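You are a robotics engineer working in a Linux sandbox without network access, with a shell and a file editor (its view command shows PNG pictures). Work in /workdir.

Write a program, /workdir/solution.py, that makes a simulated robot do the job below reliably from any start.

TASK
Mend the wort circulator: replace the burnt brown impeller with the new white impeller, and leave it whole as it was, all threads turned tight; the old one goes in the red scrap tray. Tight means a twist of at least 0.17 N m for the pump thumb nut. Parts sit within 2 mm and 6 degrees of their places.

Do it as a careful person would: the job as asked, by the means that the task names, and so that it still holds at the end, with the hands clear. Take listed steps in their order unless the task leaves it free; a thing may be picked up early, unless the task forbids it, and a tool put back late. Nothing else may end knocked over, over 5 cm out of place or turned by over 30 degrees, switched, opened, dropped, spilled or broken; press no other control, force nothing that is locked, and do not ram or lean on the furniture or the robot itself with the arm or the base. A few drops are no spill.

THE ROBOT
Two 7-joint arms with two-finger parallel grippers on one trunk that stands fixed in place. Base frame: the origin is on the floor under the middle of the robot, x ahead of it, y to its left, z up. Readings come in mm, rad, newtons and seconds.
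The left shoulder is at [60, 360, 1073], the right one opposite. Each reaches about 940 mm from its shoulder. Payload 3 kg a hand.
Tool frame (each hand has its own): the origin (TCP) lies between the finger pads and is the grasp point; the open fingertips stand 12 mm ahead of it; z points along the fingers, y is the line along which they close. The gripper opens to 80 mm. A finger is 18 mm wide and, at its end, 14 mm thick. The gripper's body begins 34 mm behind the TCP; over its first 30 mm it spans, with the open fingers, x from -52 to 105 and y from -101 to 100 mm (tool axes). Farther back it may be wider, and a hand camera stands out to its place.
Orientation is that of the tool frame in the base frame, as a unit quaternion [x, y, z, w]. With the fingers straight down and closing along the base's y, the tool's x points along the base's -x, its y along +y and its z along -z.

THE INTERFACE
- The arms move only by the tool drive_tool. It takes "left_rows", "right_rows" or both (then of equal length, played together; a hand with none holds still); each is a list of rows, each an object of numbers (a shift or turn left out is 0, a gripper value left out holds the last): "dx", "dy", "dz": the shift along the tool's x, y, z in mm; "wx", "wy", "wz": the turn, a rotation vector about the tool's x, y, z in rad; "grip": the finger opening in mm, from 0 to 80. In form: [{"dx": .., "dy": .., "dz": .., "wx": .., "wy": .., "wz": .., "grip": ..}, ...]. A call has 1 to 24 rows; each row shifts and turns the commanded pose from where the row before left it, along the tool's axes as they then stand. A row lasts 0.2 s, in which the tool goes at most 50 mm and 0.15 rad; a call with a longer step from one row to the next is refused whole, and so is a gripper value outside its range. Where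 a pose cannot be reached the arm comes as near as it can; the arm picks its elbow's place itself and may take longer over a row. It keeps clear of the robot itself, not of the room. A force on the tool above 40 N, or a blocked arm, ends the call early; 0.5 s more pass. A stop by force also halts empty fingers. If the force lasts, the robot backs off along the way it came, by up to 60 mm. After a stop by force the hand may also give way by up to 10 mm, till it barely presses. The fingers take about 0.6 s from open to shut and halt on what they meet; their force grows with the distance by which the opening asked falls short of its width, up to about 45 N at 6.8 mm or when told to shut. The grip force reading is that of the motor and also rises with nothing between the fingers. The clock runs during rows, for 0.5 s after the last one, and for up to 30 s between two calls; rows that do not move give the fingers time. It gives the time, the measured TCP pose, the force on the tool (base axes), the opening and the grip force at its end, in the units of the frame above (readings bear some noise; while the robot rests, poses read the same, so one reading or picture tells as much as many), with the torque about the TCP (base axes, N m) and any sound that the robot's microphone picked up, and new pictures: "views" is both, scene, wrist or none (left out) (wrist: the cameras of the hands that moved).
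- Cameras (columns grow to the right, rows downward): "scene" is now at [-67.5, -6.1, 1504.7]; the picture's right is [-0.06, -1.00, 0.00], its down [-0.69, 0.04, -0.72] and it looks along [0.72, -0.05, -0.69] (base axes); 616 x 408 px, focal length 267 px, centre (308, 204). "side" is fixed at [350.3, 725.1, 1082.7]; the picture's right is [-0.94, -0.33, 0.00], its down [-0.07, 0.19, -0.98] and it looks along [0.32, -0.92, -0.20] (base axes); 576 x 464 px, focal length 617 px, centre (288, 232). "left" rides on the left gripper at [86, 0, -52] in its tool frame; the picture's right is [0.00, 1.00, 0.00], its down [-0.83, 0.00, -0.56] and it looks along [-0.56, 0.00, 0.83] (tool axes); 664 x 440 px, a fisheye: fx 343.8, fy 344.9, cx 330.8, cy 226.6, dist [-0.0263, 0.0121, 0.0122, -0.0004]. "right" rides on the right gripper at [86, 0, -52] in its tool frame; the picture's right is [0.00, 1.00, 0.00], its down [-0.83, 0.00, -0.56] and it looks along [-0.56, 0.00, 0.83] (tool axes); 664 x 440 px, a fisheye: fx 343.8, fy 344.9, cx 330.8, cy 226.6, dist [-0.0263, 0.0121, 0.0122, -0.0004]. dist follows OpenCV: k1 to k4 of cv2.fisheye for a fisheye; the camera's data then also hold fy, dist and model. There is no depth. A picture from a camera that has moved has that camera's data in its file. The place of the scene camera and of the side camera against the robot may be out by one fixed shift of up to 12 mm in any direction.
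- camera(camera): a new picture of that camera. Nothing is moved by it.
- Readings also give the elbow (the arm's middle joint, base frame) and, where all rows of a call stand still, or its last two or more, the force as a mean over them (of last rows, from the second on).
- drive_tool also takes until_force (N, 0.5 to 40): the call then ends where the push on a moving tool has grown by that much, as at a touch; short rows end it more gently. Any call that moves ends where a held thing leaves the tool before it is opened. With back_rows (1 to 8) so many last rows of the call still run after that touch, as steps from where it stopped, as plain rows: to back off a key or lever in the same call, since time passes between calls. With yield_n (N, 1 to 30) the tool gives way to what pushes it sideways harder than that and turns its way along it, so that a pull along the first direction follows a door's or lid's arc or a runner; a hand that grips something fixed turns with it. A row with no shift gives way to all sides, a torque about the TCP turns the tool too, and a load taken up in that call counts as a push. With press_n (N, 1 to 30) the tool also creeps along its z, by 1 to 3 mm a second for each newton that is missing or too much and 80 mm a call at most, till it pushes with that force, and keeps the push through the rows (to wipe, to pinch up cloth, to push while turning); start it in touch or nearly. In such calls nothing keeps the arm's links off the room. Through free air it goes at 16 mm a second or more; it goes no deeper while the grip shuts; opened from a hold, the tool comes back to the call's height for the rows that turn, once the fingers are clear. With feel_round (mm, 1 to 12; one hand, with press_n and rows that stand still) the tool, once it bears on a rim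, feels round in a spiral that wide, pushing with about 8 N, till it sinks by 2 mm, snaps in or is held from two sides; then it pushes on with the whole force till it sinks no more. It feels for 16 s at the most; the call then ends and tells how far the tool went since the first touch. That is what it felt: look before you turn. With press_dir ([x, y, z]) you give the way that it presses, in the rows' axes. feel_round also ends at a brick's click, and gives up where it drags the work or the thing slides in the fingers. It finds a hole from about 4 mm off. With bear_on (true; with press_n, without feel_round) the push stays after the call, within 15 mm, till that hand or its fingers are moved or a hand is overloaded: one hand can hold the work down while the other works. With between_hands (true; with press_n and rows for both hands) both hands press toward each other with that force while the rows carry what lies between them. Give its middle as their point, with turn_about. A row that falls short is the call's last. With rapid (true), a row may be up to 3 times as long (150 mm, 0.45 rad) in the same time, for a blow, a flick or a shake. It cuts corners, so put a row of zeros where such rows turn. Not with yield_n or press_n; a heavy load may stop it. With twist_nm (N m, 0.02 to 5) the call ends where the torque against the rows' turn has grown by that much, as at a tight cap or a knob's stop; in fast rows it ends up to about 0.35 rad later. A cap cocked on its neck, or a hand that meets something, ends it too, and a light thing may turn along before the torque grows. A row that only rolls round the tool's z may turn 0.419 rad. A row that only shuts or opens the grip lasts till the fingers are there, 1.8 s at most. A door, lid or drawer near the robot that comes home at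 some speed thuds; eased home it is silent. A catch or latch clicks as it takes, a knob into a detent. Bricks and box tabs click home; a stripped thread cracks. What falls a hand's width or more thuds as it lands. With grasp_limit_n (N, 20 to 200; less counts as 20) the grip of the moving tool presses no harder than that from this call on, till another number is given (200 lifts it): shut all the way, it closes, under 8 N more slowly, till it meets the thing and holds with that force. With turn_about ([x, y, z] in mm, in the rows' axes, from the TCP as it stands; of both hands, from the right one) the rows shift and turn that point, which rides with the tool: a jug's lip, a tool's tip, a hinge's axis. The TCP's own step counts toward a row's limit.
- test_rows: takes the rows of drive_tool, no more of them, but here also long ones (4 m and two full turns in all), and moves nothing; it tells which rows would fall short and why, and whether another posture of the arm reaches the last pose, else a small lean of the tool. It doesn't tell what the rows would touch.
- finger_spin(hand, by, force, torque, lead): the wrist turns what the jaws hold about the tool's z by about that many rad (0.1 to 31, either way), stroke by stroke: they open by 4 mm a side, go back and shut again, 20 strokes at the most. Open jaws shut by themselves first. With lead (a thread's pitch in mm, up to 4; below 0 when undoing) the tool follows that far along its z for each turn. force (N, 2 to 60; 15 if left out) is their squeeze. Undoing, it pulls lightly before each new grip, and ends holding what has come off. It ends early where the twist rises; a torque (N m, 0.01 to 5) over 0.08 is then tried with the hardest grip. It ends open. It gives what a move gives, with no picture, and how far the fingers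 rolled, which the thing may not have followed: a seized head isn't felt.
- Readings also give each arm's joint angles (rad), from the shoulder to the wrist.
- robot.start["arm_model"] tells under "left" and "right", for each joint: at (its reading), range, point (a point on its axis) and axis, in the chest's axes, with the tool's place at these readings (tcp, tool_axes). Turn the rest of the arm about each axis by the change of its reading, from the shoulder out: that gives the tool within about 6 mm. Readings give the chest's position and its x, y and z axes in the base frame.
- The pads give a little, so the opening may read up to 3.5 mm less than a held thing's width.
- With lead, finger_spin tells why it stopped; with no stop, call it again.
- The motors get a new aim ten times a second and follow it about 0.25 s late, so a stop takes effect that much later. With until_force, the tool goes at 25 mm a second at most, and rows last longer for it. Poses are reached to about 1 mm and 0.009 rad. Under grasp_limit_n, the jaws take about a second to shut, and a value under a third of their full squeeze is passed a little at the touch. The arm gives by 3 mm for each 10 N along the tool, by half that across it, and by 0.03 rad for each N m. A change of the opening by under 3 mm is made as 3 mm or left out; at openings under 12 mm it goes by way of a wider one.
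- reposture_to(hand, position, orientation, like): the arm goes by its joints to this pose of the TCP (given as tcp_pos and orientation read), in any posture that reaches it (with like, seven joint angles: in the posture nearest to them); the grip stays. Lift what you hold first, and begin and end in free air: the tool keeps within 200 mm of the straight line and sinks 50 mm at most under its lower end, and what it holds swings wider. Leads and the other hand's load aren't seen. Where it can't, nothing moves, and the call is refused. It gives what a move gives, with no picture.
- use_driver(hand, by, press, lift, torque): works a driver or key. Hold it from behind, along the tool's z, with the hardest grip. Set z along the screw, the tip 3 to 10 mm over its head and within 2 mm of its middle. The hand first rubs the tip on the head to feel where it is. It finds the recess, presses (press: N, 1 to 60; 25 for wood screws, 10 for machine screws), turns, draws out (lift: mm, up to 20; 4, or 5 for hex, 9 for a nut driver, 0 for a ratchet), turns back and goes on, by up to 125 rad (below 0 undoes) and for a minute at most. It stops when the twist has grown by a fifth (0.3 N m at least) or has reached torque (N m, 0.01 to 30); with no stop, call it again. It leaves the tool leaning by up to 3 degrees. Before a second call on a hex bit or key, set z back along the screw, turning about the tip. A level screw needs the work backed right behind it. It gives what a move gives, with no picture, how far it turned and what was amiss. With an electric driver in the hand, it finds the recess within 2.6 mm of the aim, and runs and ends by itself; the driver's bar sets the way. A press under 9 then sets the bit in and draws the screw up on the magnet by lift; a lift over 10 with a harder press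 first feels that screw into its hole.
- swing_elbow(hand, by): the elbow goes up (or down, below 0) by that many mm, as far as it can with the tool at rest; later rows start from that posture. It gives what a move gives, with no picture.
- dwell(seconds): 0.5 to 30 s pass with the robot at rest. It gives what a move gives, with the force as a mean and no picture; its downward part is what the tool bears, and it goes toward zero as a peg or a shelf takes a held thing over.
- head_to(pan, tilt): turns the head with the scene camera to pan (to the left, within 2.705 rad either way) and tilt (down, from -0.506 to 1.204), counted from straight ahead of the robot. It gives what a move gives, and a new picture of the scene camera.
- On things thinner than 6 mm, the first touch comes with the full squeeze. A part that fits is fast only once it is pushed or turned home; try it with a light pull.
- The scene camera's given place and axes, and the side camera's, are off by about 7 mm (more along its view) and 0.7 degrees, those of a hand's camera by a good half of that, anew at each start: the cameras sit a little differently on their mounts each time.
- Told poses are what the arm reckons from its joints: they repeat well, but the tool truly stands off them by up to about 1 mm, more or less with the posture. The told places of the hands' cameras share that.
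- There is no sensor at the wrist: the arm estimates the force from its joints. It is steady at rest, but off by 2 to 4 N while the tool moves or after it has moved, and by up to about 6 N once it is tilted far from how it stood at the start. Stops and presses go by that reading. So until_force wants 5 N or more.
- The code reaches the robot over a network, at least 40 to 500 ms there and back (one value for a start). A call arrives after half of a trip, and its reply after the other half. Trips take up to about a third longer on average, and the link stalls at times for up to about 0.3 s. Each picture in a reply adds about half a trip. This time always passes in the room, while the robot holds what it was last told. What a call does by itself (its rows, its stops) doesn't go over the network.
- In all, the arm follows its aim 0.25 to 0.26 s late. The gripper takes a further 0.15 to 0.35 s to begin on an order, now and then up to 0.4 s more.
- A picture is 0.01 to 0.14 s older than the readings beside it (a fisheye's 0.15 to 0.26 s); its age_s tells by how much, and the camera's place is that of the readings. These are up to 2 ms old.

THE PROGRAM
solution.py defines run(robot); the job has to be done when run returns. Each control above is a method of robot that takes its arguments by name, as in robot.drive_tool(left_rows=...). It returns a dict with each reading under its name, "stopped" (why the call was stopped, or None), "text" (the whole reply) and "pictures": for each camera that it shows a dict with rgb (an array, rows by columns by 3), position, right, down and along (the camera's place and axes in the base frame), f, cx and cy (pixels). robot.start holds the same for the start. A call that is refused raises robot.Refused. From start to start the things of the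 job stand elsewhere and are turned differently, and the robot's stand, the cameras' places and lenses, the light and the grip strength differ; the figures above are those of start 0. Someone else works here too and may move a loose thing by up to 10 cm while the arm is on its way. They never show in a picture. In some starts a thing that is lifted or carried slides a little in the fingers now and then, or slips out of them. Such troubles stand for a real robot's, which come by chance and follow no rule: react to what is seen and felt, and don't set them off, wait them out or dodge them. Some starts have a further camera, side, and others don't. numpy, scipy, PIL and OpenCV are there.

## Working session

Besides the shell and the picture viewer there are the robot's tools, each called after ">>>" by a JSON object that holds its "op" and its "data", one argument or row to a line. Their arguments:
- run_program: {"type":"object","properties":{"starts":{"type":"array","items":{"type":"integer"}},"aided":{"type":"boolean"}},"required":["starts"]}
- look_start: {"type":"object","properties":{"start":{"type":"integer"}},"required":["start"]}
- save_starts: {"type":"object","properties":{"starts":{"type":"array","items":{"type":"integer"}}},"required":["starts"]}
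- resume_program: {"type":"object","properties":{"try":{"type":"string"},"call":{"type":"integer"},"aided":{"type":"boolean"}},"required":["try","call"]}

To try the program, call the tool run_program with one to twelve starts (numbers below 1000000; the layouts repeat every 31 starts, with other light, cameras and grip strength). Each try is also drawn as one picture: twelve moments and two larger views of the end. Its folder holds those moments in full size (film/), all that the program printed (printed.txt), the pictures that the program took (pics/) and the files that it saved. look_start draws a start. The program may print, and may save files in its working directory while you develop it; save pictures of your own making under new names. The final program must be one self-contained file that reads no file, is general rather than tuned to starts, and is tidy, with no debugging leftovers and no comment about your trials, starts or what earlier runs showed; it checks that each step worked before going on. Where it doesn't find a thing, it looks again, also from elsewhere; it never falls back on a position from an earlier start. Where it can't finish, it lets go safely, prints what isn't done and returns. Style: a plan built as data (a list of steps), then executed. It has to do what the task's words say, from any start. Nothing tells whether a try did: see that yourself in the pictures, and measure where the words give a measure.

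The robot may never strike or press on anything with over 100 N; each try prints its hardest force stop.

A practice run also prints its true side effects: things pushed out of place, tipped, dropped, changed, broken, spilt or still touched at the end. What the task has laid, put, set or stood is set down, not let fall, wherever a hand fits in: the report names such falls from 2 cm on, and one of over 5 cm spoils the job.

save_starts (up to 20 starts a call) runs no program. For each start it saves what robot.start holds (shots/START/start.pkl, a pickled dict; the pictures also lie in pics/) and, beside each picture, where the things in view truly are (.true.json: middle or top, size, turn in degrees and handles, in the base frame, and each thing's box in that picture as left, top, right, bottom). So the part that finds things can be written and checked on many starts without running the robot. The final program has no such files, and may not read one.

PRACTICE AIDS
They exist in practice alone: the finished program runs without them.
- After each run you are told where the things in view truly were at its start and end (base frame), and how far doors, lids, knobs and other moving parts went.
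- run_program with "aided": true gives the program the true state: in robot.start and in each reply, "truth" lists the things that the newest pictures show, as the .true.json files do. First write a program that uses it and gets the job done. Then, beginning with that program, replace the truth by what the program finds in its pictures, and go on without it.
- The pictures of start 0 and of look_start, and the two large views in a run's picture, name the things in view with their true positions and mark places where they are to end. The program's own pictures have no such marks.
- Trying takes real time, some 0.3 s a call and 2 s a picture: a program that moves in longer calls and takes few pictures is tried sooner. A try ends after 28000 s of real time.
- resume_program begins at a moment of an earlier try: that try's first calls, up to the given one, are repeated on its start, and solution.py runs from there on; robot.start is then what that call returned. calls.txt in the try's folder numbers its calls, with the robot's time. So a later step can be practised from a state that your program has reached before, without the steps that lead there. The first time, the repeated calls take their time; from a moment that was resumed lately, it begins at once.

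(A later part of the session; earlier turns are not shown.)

>>> {"op": "run_program", "data": {
  "starts": [139,140,141,142,143,144,145,146,147,148,149,150]
}}

```text
start 139: the program ran to its end; ended at 1048 s after 322 calls; force stops 0; side effects: none; picture: runs/037_start139/film.png
truly, at the start (base frame, mm): white impeller middle [352.0, -530.0, 773.0], turned 13.0 degrees; steel pump head middle [517.0, -446.0, 837.0], turned -135.0 degrees; pump thumb nut middle [564.0, -419.0, 825.0], turned -135.0 degrees; pump thumb nut middle [490.0, -493.0, 825.0], turned -135.0 degrees; red scrap tray top [699.0, -355.0, 749.0], turned -148.0 degrees; leaflet middle [517.0, -754.0, 878.0], turned -133.0 degrees; red scrap tray middle [699.0, -355.0, 760.0], turned -148.0 degrees
truly, at the end (base frame, mm): white impeller middle [527.0, -457.0, 809.0], turned 29.0 degrees; steel pump head middle [517.0, -446.0, 837.0], turned -135.0 degrees; pump thumb nut middle [564.0, -419.0, 825.0], turned 14.0 degrees; pump thumb nut middle [490.0, -493.0, 825.0], turned 11.0 degrees; burnt brown impeller middle [699.0, -354.0, 777.0], turned -119.0 degrees; red scrap tray top [699.0, -355.0, 749.0], turned -148.0 degrees
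Done: the new impeller is in, the pump is whole and tight, and the old impeller is in the tray.

start 140: the program ran to its end; ended at 1134 s after 421 calls; force stops 0; side effects: none; picture: runs/037_start140/film.png
truly, at the start (base frame, mm): white impeller middle [344.0, -514.0, 773.0], turned -102.0 degrees; steel pump head middle [552.0, -411.0, 837.0], turned -135.0 degrees; pump thumb nut middle [599.0, -384.0, 825.0], turned -135.0 degrees; pump thumb nut middle [525.0, -457.0, 825.0], turned -135.0 degrees; red scrap tray top [761.0, -257.0, 749.0], turned -153.0 degrees; leaflet middle [557.0, -709.0, 878.0], turned -130.0 degrees
truly, at the end (base frame, mm): white impeller middle [562.0, -421.0, 809.0], turned -85.0 degrees; steel pump head middle [552.0, -411.0, 837.0], turned -135.0 degrees; pump thumb nut middle [599.0, -384.0, 825.0], turned 99.0 degrees; pump thumb nut middle [525.0, -457.0, 825.0], turned -4.0 degrees; burnt brown impeller middle [763.0, -256.0, 777.0], turned -113.0 degrees; red scrap tray top [761.0, -257.0, 749.0], turned -153.0 degrees
set the left nut aside: the left nut slipped out of the fingers
set the left nut aside: the left nut slipped out of the fingers
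put the old impeller in the tray: the old impeller slipped out of the fingers
Done: the new impeller is in, the pump is whole and tight, and the old impeller is in the tray.

start 141: the program ran to its end; ended at 1089 s after 395 calls; force stops 0; side effects: none; picture: runs/037_start141/film.png
truly, at the start (base frame, mm): white impeller middle [689.0, -185.0, 773.0], turned 12.0 degrees; steel pump head middle [731.0, 0.0, 837.0], turned -90.0 degrees; pump thumb nut middle [745.0, 52.0, 825.0], turned -90.0 degrees; pump thumb nut middle [745.0, -52.0, 825.0], turned -90.0 degrees; red scrap tray top [702.0, 191.0, 749.0], turned -94.0 degrees; red scrap tray middle [702.0, 191.0, 760.0], turned -94.0 degrees; leaflet middle [972.0, -239.0, 878.0], turned -87.0 degrees
truly, at the end (base frame, mm): white impeller middle [745.0, -1.0, 809.0], turned 27.0 degrees; steel pump head middle [732.0, 0.0, 837.0], turned -90.0 degrees; pump thumb nut middle [745.0, 52.0, 825.0], turned -8.0 degrees; pump thumb nut middle [745.0, -52.0, 825.0], turned -4.0 degrees; burnt brown impeller middle [703.0, 192.0, 777.0], turned -75.0 degrees; red scrap tray top [702.0, 191.0, 749.0], turned -94.0 degrees
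put the left nut on its stud: the fingers shut to 0 mm instead of on the left nut
Done: the new impeller is in, the pump is whole and tight, and the old impeller is in the tray.

start 142: the program ran to its end; ended at 1091 s after 382 calls; force stops 0; side effects: none; picture: runs/037_start142/film.png
truly, at the start (base frame, mm): white impeller middle [771.0, -153.0, 773.0], turned -59.0 degrees; steel pump head middle [731.0, 0.0, 837.0], turned -90.0 degrees; pump thumb nut middle [745.0, 52.0, 825.0], turned -90.0 degrees; pump thumb nut middle [745.0, -52.0, 825.0], turned -90.0 degrees; red scrap tray top [722.0, 221.0, 749.0], turned -84.0 degrees
truly, at the end (base frame, mm): white impeller middle [745.0, -1.0, 809.0], turned -45.0 degrees; steel pump head middle [732.0, -1.0, 837.0], turned -90.0 degrees; pump thumb nut middle [745.0, 52.0, 825.0], turned 56.0 degrees; pump thumb nut middle [745.0, -52.0, 825.0], turned 36.0 degrees; burnt brown impeller middle [696.0, 200.0, 777.0], turned -74.0 degrees; red scrap tray top [722.0, 221.0, 749.0], turned -84.0 degrees
Done: the new impeller is in, the pump is whole and tight, and the old impeller is in the tray.

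start 143: the program ran to its end; ended at 1177 s after 385 calls; force stops 0; side effects: none; picture: runs/037_start143/film.png
truly, at the start (base frame, mm): white impeller middle [694.0, 140.0, 773.0], turned 2.0 degrees; steel pump head middle [681.0, 0.0, 837.0], turned -90.0 degrees; pump thumb nut middle [695.0, 52.0, 825.0], turned -90.0 degrees; pump thumb nut middle [695.0, -52.0, 825.0], turned -90.0 degrees; red scrap tray top [717.0, 271.0, 749.0], turned -94.0 degrees; red scrap tray middle [717.0, 271.0, 760.0], turned -94.0 degrees; leaflet middle [912.0, -220.0, 878.0], turned -91.0 degrees
truly, at the end (base frame, mm): white impeller middle [695.0, 0.0, 809.0], turned 17.0 degrees; steel pump head middle [681.0, 0.0, 837.0], turned -90.0 degrees; pump thumb nut middle [695.0, 52.0, 825.0], turned 36.0 degrees; pump thumb nut middle [695.0, -52.0, 825.0], turned 47.0 degrees; burnt brown impeller middle [715.0, 272.0, 777.0], turned -15.0 degrees; red scrap tray top [717.0, 271.0, 749.0], turned -94.0 degrees
Done: the new impeller is in, the pump is whole and tight, and the old impeller is in the tray.

start 144: the program ran to its end; ended at 1081 s after 326 calls; force stops 0; side effects: none; picture: runs/037_start144/film.png
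truly, at the start (base frame, mm): white impeller middle [713.0, -295.0, 773.0], turned -141.0 degrees; steel pump head middle [681.0, -100.0, 837.0], turned -90.0 degrees; pump thumb nut middle [695.0, -48.0, 825.0], turned -90.0 degrees; pump thumb nut middle [695.0, -152.0, 825.0], turned -90.0 degrees; red scrap tray top [633.0, 163.0, 749.0], turned -103.0 degrees; red scrap tray middle [633.0, 163.0, 760.0], turned -103.0 degrees
truly, at the end (base frame, mm): white impeller middle [695.0, -101.0, 809.0], turned -127.0 degrees; steel pump head middle [681.0, -100.0, 837.0], turned -91.0 degrees; pump thumb nut middle [695.0, -48.0, 825.0], turned -5.0 degrees; pump thumb nut middle [695.0, -152.0, 825.0], turned 40.0 degrees; burnt brown impeller middle [633.0, 163.0, 777.0], turned -61.0 degrees; red scrap tray top [633.0, 163.0, 749.0], turned -103.0 degrees
Done: the new impeller is in, the pump is whole and tight, and the old impeller is in the tray.

start 145: the program ran to its end; ended at 1049 s after 369 calls; force stops 0; side effects: none; picture: runs/037_start145/film.png
truly, at the start (base frame, mm): white impeller middle [717.0, -118.0, 773.0], turned -178.0 degrees; steel pump head middle [681.0, 0.0, 837.0], turned -90.0 degrees; pump thumb nut middle [695.0, 52.0, 825.0], turned -90.0 degrees; pump thumb nut middle [695.0, -52.0, 825.0], turned -90.0 degrees; red scrap tray top [725.0, 221.0, 749.0], turned -125.0 degrees; red scrap tray middle [725.0, 221.0, 760.0], turned -125.0 degrees; leaflet middle [881.0, -231.0, 878.0], turned -95.0 degrees
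truly, at the end (base frame, mm): white impeller middle [695.0, -1.0, 809.0], turned -119.0 degrees; steel pump head middle [682.0, 0.0, 837.0], turned -90.0 degrees; pump thumb nut middle [695.0, 52.0, 825.0], turned -63.0 degrees; pump thumb nut middle [695.0, -52.0, 825.0], turned 48.0 degrees; burnt brown impeller middle [702.0, 213.0, 777.0], turned -74.0 degrees; red scrap tray top [725.0, 221.0, 749.0], turned -125.0 degrees
Done: the new impeller is in, the pump is whole and tight, and the old impeller is in the tray.

start 146: the program ran to its end; ended at 1105 s after 367 calls; force stops 0; side effects: none; picture: runs/037_start146/film.png
truly, at the start (base frame, mm): white impeller middle [704.0, -277.0, 773.0], turned 15.0 degrees; steel pump head middle [681.0, -100.0, 837.0], turned -90.0 degrees; pump thumb nut middle [695.0, -48.0, 825.0], turned -90.0 degrees; pump thumb nut middle [695.0, -152.0, 825.0], turned -90.0 degrees; red scrap tray top [765.0, 136.0, 749.0], turned -95.0 degrees; red scrap tray middle [765.0, 136.0, 760.0], turned -95.0 degrees
truly, at the end (base frame, mm): white impeller middle [695.0, -101.0, 809.0], turned -25.0 degrees; steel pump head middle [681.0, -100.0, 837.0], turned -90.0 degrees; pump thumb nut middle [695.0, -48.0, 825.0], turned -42.0 degrees; pump thumb nut middle [695.0, -152.0, 825.0], turned 58.0 degrees; burnt brown impeller middle [735.0, 123.0, 777.0], turned -80.0 degrees; red scrap tray top [765.0, 136.0, 749.0], turned -95.0 degrees
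fit the new impeller: the new impeller slipped out of the fingers
Done: the new impeller is in, the pump is whole and tight, and the old impeller is in the tray.

start 147: the program ran to its end; ended at 1051 s after 386 calls; force stops 0; side effects: none; picture: runs/037_start147/film.png
truly, at the start (base frame, mm): white impeller middle [666.0, -133.0, 773.0], turned -69.0 degrees; steel pump head middle [681.0, 0.0, 837.0], turned -90.0 degrees; pump thumb nut middle [695.0, 52.0, 825.0], turned -90.0 degrees; pump thumb nut middle [695.0, -52.0, 825.0], turned -90.0 degrees; red scrap tray top [733.0, 270.0, 749.0], turned -92.0 degrees; red scrap tray middle [733.0, 270.0, 760.0], turned -92.0 degrees; leaflet middle [913.0, -233.0, 878.0], turned -85.0 degrees
truly, at the end (base frame, mm): white impeller middle [695.0, 0.0, 809.0], turned -40.0 degrees; steel pump head middle [681.0, 0.0, 837.0], turned -90.0 degrees; pump thumb nut middle [695.0, 52.0, 825.0], turned 35.0 degrees; pump thumb nut middle [695.0, -52.0, 825.0], turned 17.0 degrees; burnt brown impeller middle [731.0, 270.0, 777.0], turned -16.0 degrees; red scrap tray top [733.0, 270.0, 749.0], turned -92.0 degrees
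Done: the new impeller is in, the pump is whole and tight, and the old impeller is in the tray.

start 148: the program ran to its end; ended at 1058 s after 344 calls; force stops 0; side effects: none; picture: runs/037_start148/film.png
truly, at the start (base frame, mm): white impeller middle [565.0, -328.0, 773.0], turned 92.0 degrees; steel pump head middle [681.0, -100.0, 837.0], turned -90.0 degrees; pump thumb nut middle [695.0, -48.0, 825.0], turned -90.0 degrees; pump thumb nut middle [695.0, -152.0, 825.0], turned -90.0 degrees; red scrap tray top [676.0, 60.0, 749.0], turned -76.0 degrees; red scrap tray middle [676.0, 60.0, 760.0], turned -76.0 degrees
truly, at the end (base frame, mm): white impeller middle [695.0, -100.0, 809.0], turned 108.0 degrees; steel pump head middle [682.0, -101.0, 837.0], turned -90.0 degrees; pump thumb nut middle [695.0, -48.0, 825.0], turned 21.0 degrees; pump thumb nut middle [695.0, -152.0, 825.0], turned 12.0 degrees; burnt brown impeller middle [674.0, 60.0, 777.0], turned -67.0 degrees; red scrap tray top [676.0, 60.0, 749.0], turned -76.0 degrees
Done: the new impeller is in, the pump is whole and tight, and the old impeller is in the tray.

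start 149: the program ran to its end; ended at 1082 s after 349 calls; force stops 0; side effects: none; picture: runs/037_start149/film.png
truly, at the start (base frame, mm): white impeller middle [694.0, -177.0, 773.0], turned 22.0 degrees; steel pump head middle [731.0, 0.0, 837.0], turned -90.0 degrees; pump thumb nut middle [745.0, 52.0, 825.0], turned -90.0 degrees; pump thumb nut middle [745.0, -52.0, 825.0], turned -90.0 degrees; red scrap tray top [699.0, 143.0, 749.0], turned 26.0 degrees; red scrap tray middle [699.0, 143.0, 760.0], turned 26.0 degrees
truly, at the end (base frame, mm): white impeller middle [745.0, 0.0, 809.0], turned 37.0 degrees; steel pump head middle [732.0, 0.0, 837.0], turned -90.0 degrees; pump thumb nut middle [745.0, 52.0, 825.0], turned -30.0 degrees; pump thumb nut middle [745.0, -52.0, 825.0], turned 49.0 degrees; burnt brown impeller middle [689.0, 126.0, 777.0], turned -119.0 degrees; red scrap tray top [699.0, 143.0, 749.0], turned 26.0 degrees
Done: the new impeller is in, the pump is whole and tight, and the old impeller is in the tray.

start 150: the program ran to its end; ended at 1106 s after 418 calls; force stops 0; side effects: none; picture: runs/037_start150/film.png
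truly, at the start (base frame, mm): white impeller middle [741.0, 118.0, 773.0], turned 54.0 degrees; steel pump head middle [681.0, 0.0, 837.0], turned -90.0 degrees; pump thumb nut middle [695.0, 52.0, 825.0], turned -90.0 degrees; pump thumb nut middle [695.0, -52.0, 825.0], turned -90.0 degrees; red scrap tray top [743.0, 251.0, 749.0], turned -73.0 degrees; leaflet middle [904.0, -236.0, 878.0], turned -93.0 degrees; red scrap tray middle [743.0, 251.0, 760.0], turned -73.0 degrees
truly, at the end (base frame, mm): white impeller middle [695.0, 0.0, 809.0], turned 8.0 degrees; steel pump head middle [681.0, -1.0, 837.0], turned -89.0 degrees; pump thumb nut middle [695.0, 52.0, 825.0], turned 2.0 degrees; pump thumb nut middle [695.0, -52.0, 825.0], turned 0.0 degrees; burnt brown impeller middle [741.0, 252.0, 777.0], turned -82.0 degrees; red scrap tray top [743.0, 251.0, 749.0], turned -73.0 degrees
set the right nut aside: the right nut slipped out of the fingers
put the old impeller in the tray: the old impeller does not go down into its place
Done: the new impeller is in, the pump is whole and tight, and the old impeller is in the tray.
```

View /workdir/runs/037_start150/film.png

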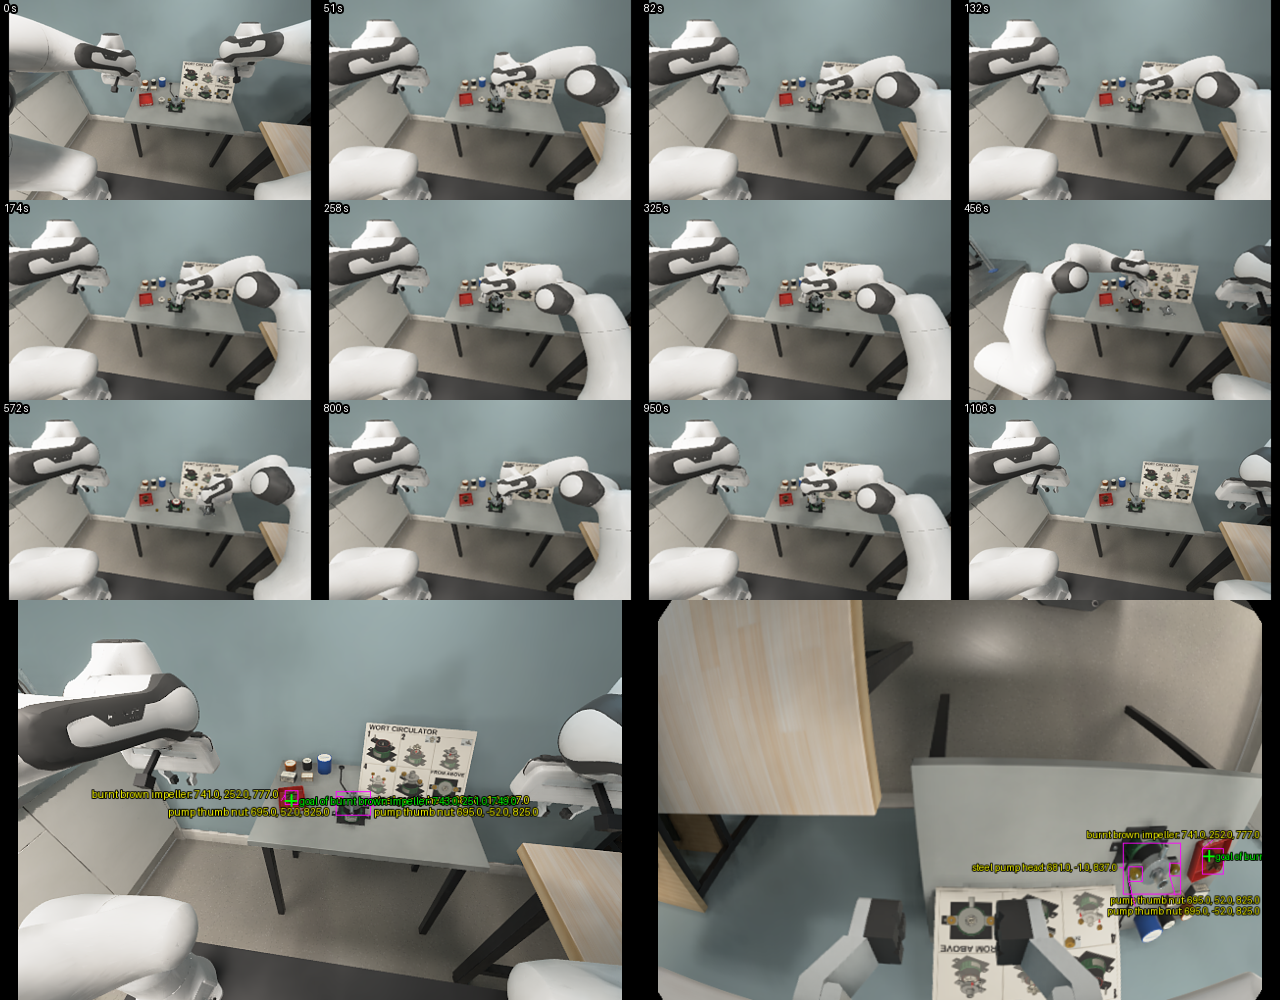

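```bash
cd /workdir; ls runs/037_start150 runs/037_start150/film; tail -5 runs/037_start150/calls.txt | cut -c1-300
```

```text
runs/037_start150:
calls.txt
film
film.png
pics
printed.txt
solution.py

runs/037_start150/film:
00_0s.png
01_51s.png
02_82s.png
03_132s.png
04_174s.png
05_258s.png
06_325s.png
07_456s.png
08_572s.png
09_800s.png
10_950s.png
11_1106s.png
414 1098.1 s drive_tool
415 1098.2 s camera
416 1100.0 s drive_tool
417 1100.1 s camera
418 1105.9 s drive_tool
```

```bash
cd /workdir; cmp solution.py dev/sol_037.py
```

```text
(no output)
```

>>> {"op": "run_program", "data": {
  "starts": [151,152,153,154,155,156,157,158,159,160,161,162]
}}

```text
start 151: the program ran to its end; ended at 1116 s after 327 calls; force stops 0; side effects: none; picture: runs/038_start151/film.png
truly, at the start (base frame, mm): white impeller middle [456.0, -348.0, 773.0], turned 149.0 degrees; steel pump head middle [552.0, -411.0, 837.0], turned -135.0 degrees; pump thumb nut middle [599.0, -384.0, 825.0], turned -135.0 degrees; pump thumb nut middle [525.0, -457.0, 825.0], turned -135.0 degrees; red scrap tray top [685.0, -232.0, 749.0], turned -115.0 degrees; leaflet middle [560.0, -711.0, 878.0], turned -132.0 degrees; red scrap tray middle [685.0, -232.0, 760.0], turned -115.0 degrees
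truly, at the end (base frame, mm): white impeller middle [562.0, -421.0, 809.0], turned 135.0 degrees; steel pump head middle [553.0, -411.0, 837.0], turned -135.0 degrees; pump thumb nut middle [599.0, -384.0, 825.0], turned 12.0 degrees; pump thumb nut middle [525.0, -457.0, 825.0], turned 13.0 degrees; burnt brown impeller middle [684.0, -231.0, 777.0], turned -114.0 degrees; red scrap tray top [685.0, -232.0, 749.0], turned -115.0 degrees
Done: the new impeller is in, the pump is whole and tight, and the old impeller is in the tray.

start 152: the program ran to its end; ended at 1029 s after 344 calls; force stops 0; side effects: none; picture: runs/038_start152/film.png
truly, at the start (base frame, mm): white impeller middle [756.0, -185.0, 773.0], turned -152.0 degrees; steel pump head middle [731.0, -50.0, 837.0], turned -90.0 degrees; pump thumb nut middle [745.0, 2.0, 825.0], turned -90.0 degrees; pump thumb nut middle [745.0, -102.0, 825.0], turned -90.0 degrees; red scrap tray top [746.0, 163.0, 749.0], turned -117.0 degrees; red scrap tray middle [746.0, 163.0, 760.0], turned -117.0 degrees; leaflet middle [950.0, -252.0, 878.0], turned -84.0 degrees
truly, at the end (base frame, mm): white impeller middle [745.0, -50.0, 809.0], turned 177.0 degrees; steel pump head middle [732.0, -50.0, 837.0], turned -90.0 degrees; pump thumb nut middle [745.0, 2.0, 825.0], turned -22.0 degrees; pump thumb nut middle [745.0, -102.0, 825.0], turned 53.0 degrees; burnt brown impeller middle [737.0, 148.0, 777.0], turned -75.0 degrees; red scrap tray top [746.0, 163.0, 749.0], turned -117.0 degrees
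Done: the new impeller is in, the pump is whole and tight, and the old impeller is in the tray.

start 153: the program ran to its end; ended at 1220 s after 453 calls; force stops 0; side effects: none; picture: runs/038_start153/film.png
truly, at the start (base frame, mm): white impeller middle [817.0, -274.0, 773.0], turned 48.0 degrees; steel pump head middle [781.0, -100.0, 837.0], turned -90.0 degrees; pump thumb nut middle [795.0, -48.0, 825.0], turned -90.0 degrees; pump thumb nut middle [795.0, -152.0, 825.0], turned -90.0 degrees; red scrap tray top [849.0, 153.0, 749.0], turned -105.0 degrees
truly, at the end (base frame, mm): white impeller middle [795.0, -101.0, 809.0], turned 63.0 degrees; steel pump head middle [781.0, -100.0, 837.0], turned -91.0 degrees; pump thumb nut middle [795.0, -48.0, 825.0], turned -2.0 degrees; pump thumb nut middle [795.0, -152.0, 825.0], turned 46.0 degrees; burnt brown impeller middle [849.0, 155.0, 777.0], turned -51.0 degrees; red scrap tray top [849.0, 153.0, 749.0], turned -105.0 degrees
Done: the new impeller is in, the pump is whole and tight, and the old impeller is in the tray.

start 154: the program ran to its end; ended at 1086 s after 336 calls; force stops 0; side effects: none; picture: runs/038_start154/film.png
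truly, at the start (base frame, mm): white impeller middle [640.0, -291.0, 773.0], turned -81.0 degrees; steel pump head middle [731.0, -50.0, 837.0], turned -90.0 degrees; pump thumb nut middle [745.0, 2.0, 825.0], turned -90.0 degrees; pump thumb nut middle [745.0, -102.0, 825.0], turned -90.0 degrees; red scrap tray top [745.0, 123.0, 749.0], turned -97.0 degrees; leaflet middle [925.0, -271.0, 878.0], turned -90.0 degrees; red scrap tray middle [745.0, 123.0, 760.0], turned -97.0 degrees
truly, at the end (base frame, mm): white impeller middle [745.0, -50.0, 809.0], turned -66.0 degrees; steel pump head middle [732.0, -50.0, 837.0], turned -90.0 degrees; pump thumb nut middle [745.0, 2.0, 825.0], turned 53.0 degrees; pump thumb nut middle [745.0, -102.0, 825.0], turned 47.0 degrees; burnt brown impeller middle [731.0, 124.0, 777.0], turned -75.0 degrees; red scrap tray top [745.0, 123.0, 749.0], turned -97.0 degrees
Done: the new impeller is in, the pump is whole and tight, and the old impeller is in the tray.

start 155: the program ran to its end; ended at 1250 s after 458 calls; force stops 0; side effects: none; picture: runs/038_start155/film.png
truly, at the start (base frame, mm): white impeller middle [676.0, -152.0, 773.0], turned 129.0 degrees; steel pump head middle [681.0, 0.0, 837.0], turned -90.0 degrees; pump thumb nut middle [695.0, 52.0, 825.0], turned -90.0 degrees; pump thumb nut middle [695.0, -52.0, 825.0], turned -90.0 degrees; red scrap tray top [658.0, 152.0, 749.0], turned -3.0 degrees; red scrap tray middle [658.0, 152.0, 760.0], turned -3.0 degrees; clamp carton middle [890.0, 300.0, 760.0], turned -96.0 degrees; washer carton middle [905.0, 215.0, 756.0], turned -82.0 degrees
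truly, at the end (base frame, mm): white impeller middle [695.0, 0.0, 809.0], turned 129.0 degrees; steel pump head middle [681.0, 0.0, 837.0], turned -90.0 degrees; pump thumb nut middle [695.0, 52.0, 825.0], turned -7.0 degrees; pump thumb nut middle [695.0, -52.0, 825.0], turned 74.0 degrees; burnt brown impeller middle [658.0, 151.0, 777.0], turned -59.0 degrees; red scrap tray top [658.0, 152.0, 749.0], turned -3.0 degrees
put the left nut on its stud: the left nut slipped out of the fingers
put the left nut on its stud: the left nut slipped out of the fingers
Done: the new impeller is in, the pump is whole and tight, and the old impeller is in the tray.

start 156: the program ran to its end; ended at 1062 s after 342 calls; force stops 0; side effects: none; picture: runs/038_start156/film.png
truly, at the start (base frame, mm): white impeller middle [668.0, -241.0, 773.0], turned -69.0 degrees; steel pump head middle [681.0, -100.0, 837.0], turned -90.0 degrees; pump thumb nut middle [695.0, -48.0, 825.0], turned -90.0 degrees; pump thumb nut middle [695.0, -152.0, 825.0], turned -90.0 degrees; red scrap tray top [722.0, 79.0, 749.0], turned -132.0 degrees; red scrap tray middle [722.0, 79.0, 760.0], turned -132.0 degrees; clamp carton middle [890.0, 200.0, 760.0], turned -96.0 degrees; washer carton middle [905.0, 115.0, 756.0], turned -82.0 degrees
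truly, at the end (base frame, mm): white impeller middle [695.0, -100.0, 809.0], turned -69.0 degrees; steel pump head middle [681.0, -101.0, 837.0], turned -89.0 degrees; pump thumb nut middle [695.0, -48.0, 825.0], turned 30.0 degrees; pump thumb nut middle [695.0, -152.0, 825.0], turned 25.0 degrees; burnt brown impeller middle [709.0, 66.0, 777.0], turned -76.0 degrees; red scrap tray top [722.0, 79.0, 749.0], turned -132.0 degrees
Done: the new impeller is in, the pump is whole and tight, and the old impeller is in the tray.

start 157: the program ran to its end; ended at 403 s after 99 calls; force stops 0; side effects: none; picture: runs/038_start157/film.png
truly, at the start (base frame, mm): white impeller middle [658.0, -180.0, 773.0], turned -92.0 degrees; steel pump head middle [681.0, -50.0, 837.0], turned -90.0 degrees; pump thumb nut middle [695.0, 2.0, 825.0], turned -90.0 degrees; pump thumb nut middle [695.0, -102.0, 825.0], turned -90.0 degrees; red scrap tray top [637.0, 127.0, 749.0], turned -96.0 degrees; red scrap tray middle [637.0, 127.0, 760.0], turned -96.0 degrees; clamp carton middle [890.0, 250.0, 760.0], turned -96.0 degrees; washer carton middle [905.0, 165.0, 756.0], turned -82.0 degrees
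truly, at the end (base frame, mm): white impeller middle [658.0, -180.0, 773.0], turned -92.0 degrees; steel pump head middle [681.0, -50.0, 837.0], turned -90.0 degrees; pump thumb nut middle [695.0, 2.0, 825.0], turned -90.0 degrees; pump thumb nut middle [677.0, -120.0, 756.0], turned 66.0 degrees; red scrap tray top [637.0, 127.0, 749.0], turned -96.0 degrees
set the right nut aside: the right nut slipped out of the fingers
set the right nut aside: no hand can get at the right nut
set the right nut aside: no hand can get at the right nut
set the right nut aside: no hand can get at the right nut
set the right nut aside: no hand can get at the right nut
set the right nut aside: no hand can get at the right nut
set the right nut aside: no hand can get at the right nut
set the right nut aside: no hand can get at the right nut
set the right nut aside: no hand can get at the right nut
set the right nut aside: no hand can get at the right nut
Stopped: no hand can get at the right nut. Not done: set the right nut aside; unscrew the left nut; set the left nut aside; set the head aside; put the old impeller in the tray; fit the new impeller; put the head back; put the right nut on its stud; put the left nut on its stud; tighten the right nut; tighten the left nut; see that the pump is whole; see that the old impeller is in the tray; take the hands away

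start 158: the program ran to its end; ended at 1088 s after 414 calls; force stops 0; side effects: none; picture: runs/038_start158/film.png
truly, at the start (base frame, mm): white impeller middle [686.0, -222.0, 773.0], turned -169.0 degrees; steel pump head middle [731.0, 0.0, 837.0], turned -90.0 degrees; pump thumb nut middle [745.0, 52.0, 825.0], turned -90.0 degrees; pump thumb nut middle [745.0, -52.0, 825.0], turned -90.0 degrees; red scrap tray top [807.0, 147.0, 749.0], turned -125.0 degrees
truly, at the end (base frame, mm): white impeller middle [745.0, 0.0, 809.0], turned -145.0 degrees; steel pump head middle [731.0, 0.0, 837.0], turned -90.0 degrees; pump thumb nut middle [745.0, 52.0, 825.0], turned 29.0 degrees; pump thumb nut middle [745.0, -52.0, 825.0], turned 21.0 degrees; burnt brown impeller middle [805.0, 147.0, 777.0], turned -61.0 degrees; red scrap tray top [807.0, 147.0, 749.0], turned -125.0 degrees
Done: the new impeller is in, the pump is whole and tight, and the old impeller is in the tray.

start 159: the program ran to its end; ended at 1084 s after 354 calls; force stops 0; side effects: none; picture: runs/038_start159/film.png
truly, at the start (base frame, mm): white impeller middle [710.0, -309.0, 773.0], turned -109.0 degrees; steel pump head middle [681.0, 0.0, 837.0], turned -90.0 degrees; pump thumb nut middle [695.0, 52.0, 825.0], turned -90.0 degrees; pump thumb nut middle [695.0, -52.0, 825.0], turned -90.0 degrees; red scrap tray top [749.0, 156.0, 749.0], turned -99.0 degrees; red scrap tray middle [749.0, 156.0, 760.0], turned -99.0 degrees; clamp carton middle [890.0, 300.0, 760.0], turned -96.0 degrees; washer carton middle [905.0, 215.0, 756.0], turned -82.0 degrees
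truly, at the end (base frame, mm): white impeller middle [696.0, 0.0, 809.0], turned -81.0 degrees; steel pump head middle [682.0, 0.0, 837.0], turned -90.0 degrees; pump thumb nut middle [695.0, 52.0, 825.0], turned 61.0 degrees; pump thumb nut middle [695.0, -52.0, 825.0], turned 51.0 degrees; burnt brown impeller middle [718.0, 142.0, 777.0], turned -88.0 degrees; red scrap tray top [749.0, 156.0, 749.0], turned -99.0 degrees
Done: the new impeller is in, the pump is whole and tight, and the old impeller is in the tray.

start 160: the program ran to its end; ended at 1066 s after 324 calls; force stops 0; side effects: none; picture: runs/038_start160/film.png
truly, at the start (base frame, mm): white impeller middle [543.0, -557.0, 773.0], turned -73.0 degrees; steel pump head middle [517.0, -446.0, 837.0], turned -135.0 degrees; pump thumb nut middle [564.0, -419.0, 825.0], turned -135.0 degrees; pump thumb nut middle [490.0, -493.0, 825.0], turned -135.0 degrees; red scrap tray top [589.0, -285.0, 749.0], turned -109.0 degrees; leaflet middle [533.0, -773.0, 878.0], turned -135.0 degrees
truly, at the end (base frame, mm): white impeller middle [527.0, -456.0, 809.0], turned -53.0 degrees; steel pump head middle [517.0, -447.0, 837.0], turned -135.0 degrees; pump thumb nut middle [564.0, -419.0, 825.0], turned -21.0 degrees; pump thumb nut middle [490.0, -493.0, 825.0], turned 18.0 degrees; burnt brown impeller middle [587.0, -283.0, 777.0], turned -113.0 degrees; red scrap tray top [589.0, -285.0, 749.0], turned -109.0 degrees; red scrap tray middle [589.0, -285.0, 760.0], turned -109.0 degrees
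put the head back: the head slipped out of the fingers
Done: the new impeller is in, the pump is whole and tight, and the old impeller is in the tray.

start 161: the program ran to its end; ended at 1112 s after 380 calls; force stops 0; side effects: none; picture: runs/038_start161/film.png
truly, at the start (base frame, mm): white impeller middle [667.0, -198.0, 773.0], turned -87.0 degrees; steel pump head middle [681.0, -50.0, 837.0], turned -90.0 degrees; pump thumb nut middle [695.0, 2.0, 825.0], turned -90.0 degrees; pump thumb nut middle [695.0, -102.0, 825.0], turned -90.0 degrees; red scrap tray top [772.0, 153.0, 749.0], turned -104.0 degrees; red scrap tray middle [772.0, 153.0, 760.0], turned -104.0 degrees
truly, at the end (base frame, mm): white impeller middle [695.0, -50.0, 809.0], turned -72.0 degrees; steel pump head middle [681.0, -51.0, 837.0], turned -90.0 degrees; pump thumb nut middle [695.0, 2.0, 825.0], turned 29.0 degrees; pump thumb nut middle [695.0, -102.0, 825.0], turned 42.0 degrees; burnt brown impeller middle [739.0, 143.0, 777.0], turned -92.0 degrees; red scrap tray top [772.0, 153.0, 749.0], turned -104.0 degrees
Done: the new impeller is in, the pump is whole and tight, and the old impeller is in the tray.

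start 162: the program ran to its end; ended at 1103 s after 336 calls; force stops 0; side effects: none; picture: runs/038_start162/film.png
truly, at the start (base frame, mm): white impeller middle [592.0, 12.0, 773.0], turned -33.0 degrees; steel pump head middle [681.0, 0.0, 837.0], turned -90.0 degrees; pump thumb nut middle [695.0, 52.0, 825.0], turned -90.0 degrees; pump thumb nut middle [695.0, -52.0, 825.0], turned -90.0 degrees; red scrap tray top [696.0, 214.0, 749.0], turned -118.0 degrees; red scrap tray middle [696.0, 214.0, 760.0], turned -118.0 degrees; leaflet middle [929.0, -223.0, 878.0], turned -89.0 degrees
truly, at the end (base frame, mm): white impeller middle [695.0, 0.0, 809.0], turned -36.0 degrees; steel pump head middle [681.0, 0.0, 837.0], turned -90.0 degrees; pump thumb nut middle [695.0, 52.0, 825.0], turned 13.0 degrees; pump thumb nut middle [695.0, -52.0, 825.0], turned 34.0 degrees; burnt brown impeller middle [689.0, 200.0, 777.0], turned -70.0 degrees; red scrap tray top [696.0, 214.0, 749.0], turned -118.0 degrees
Done: the new impeller is in, the pump is whole and tight, and the old impeller is in the tray.
```

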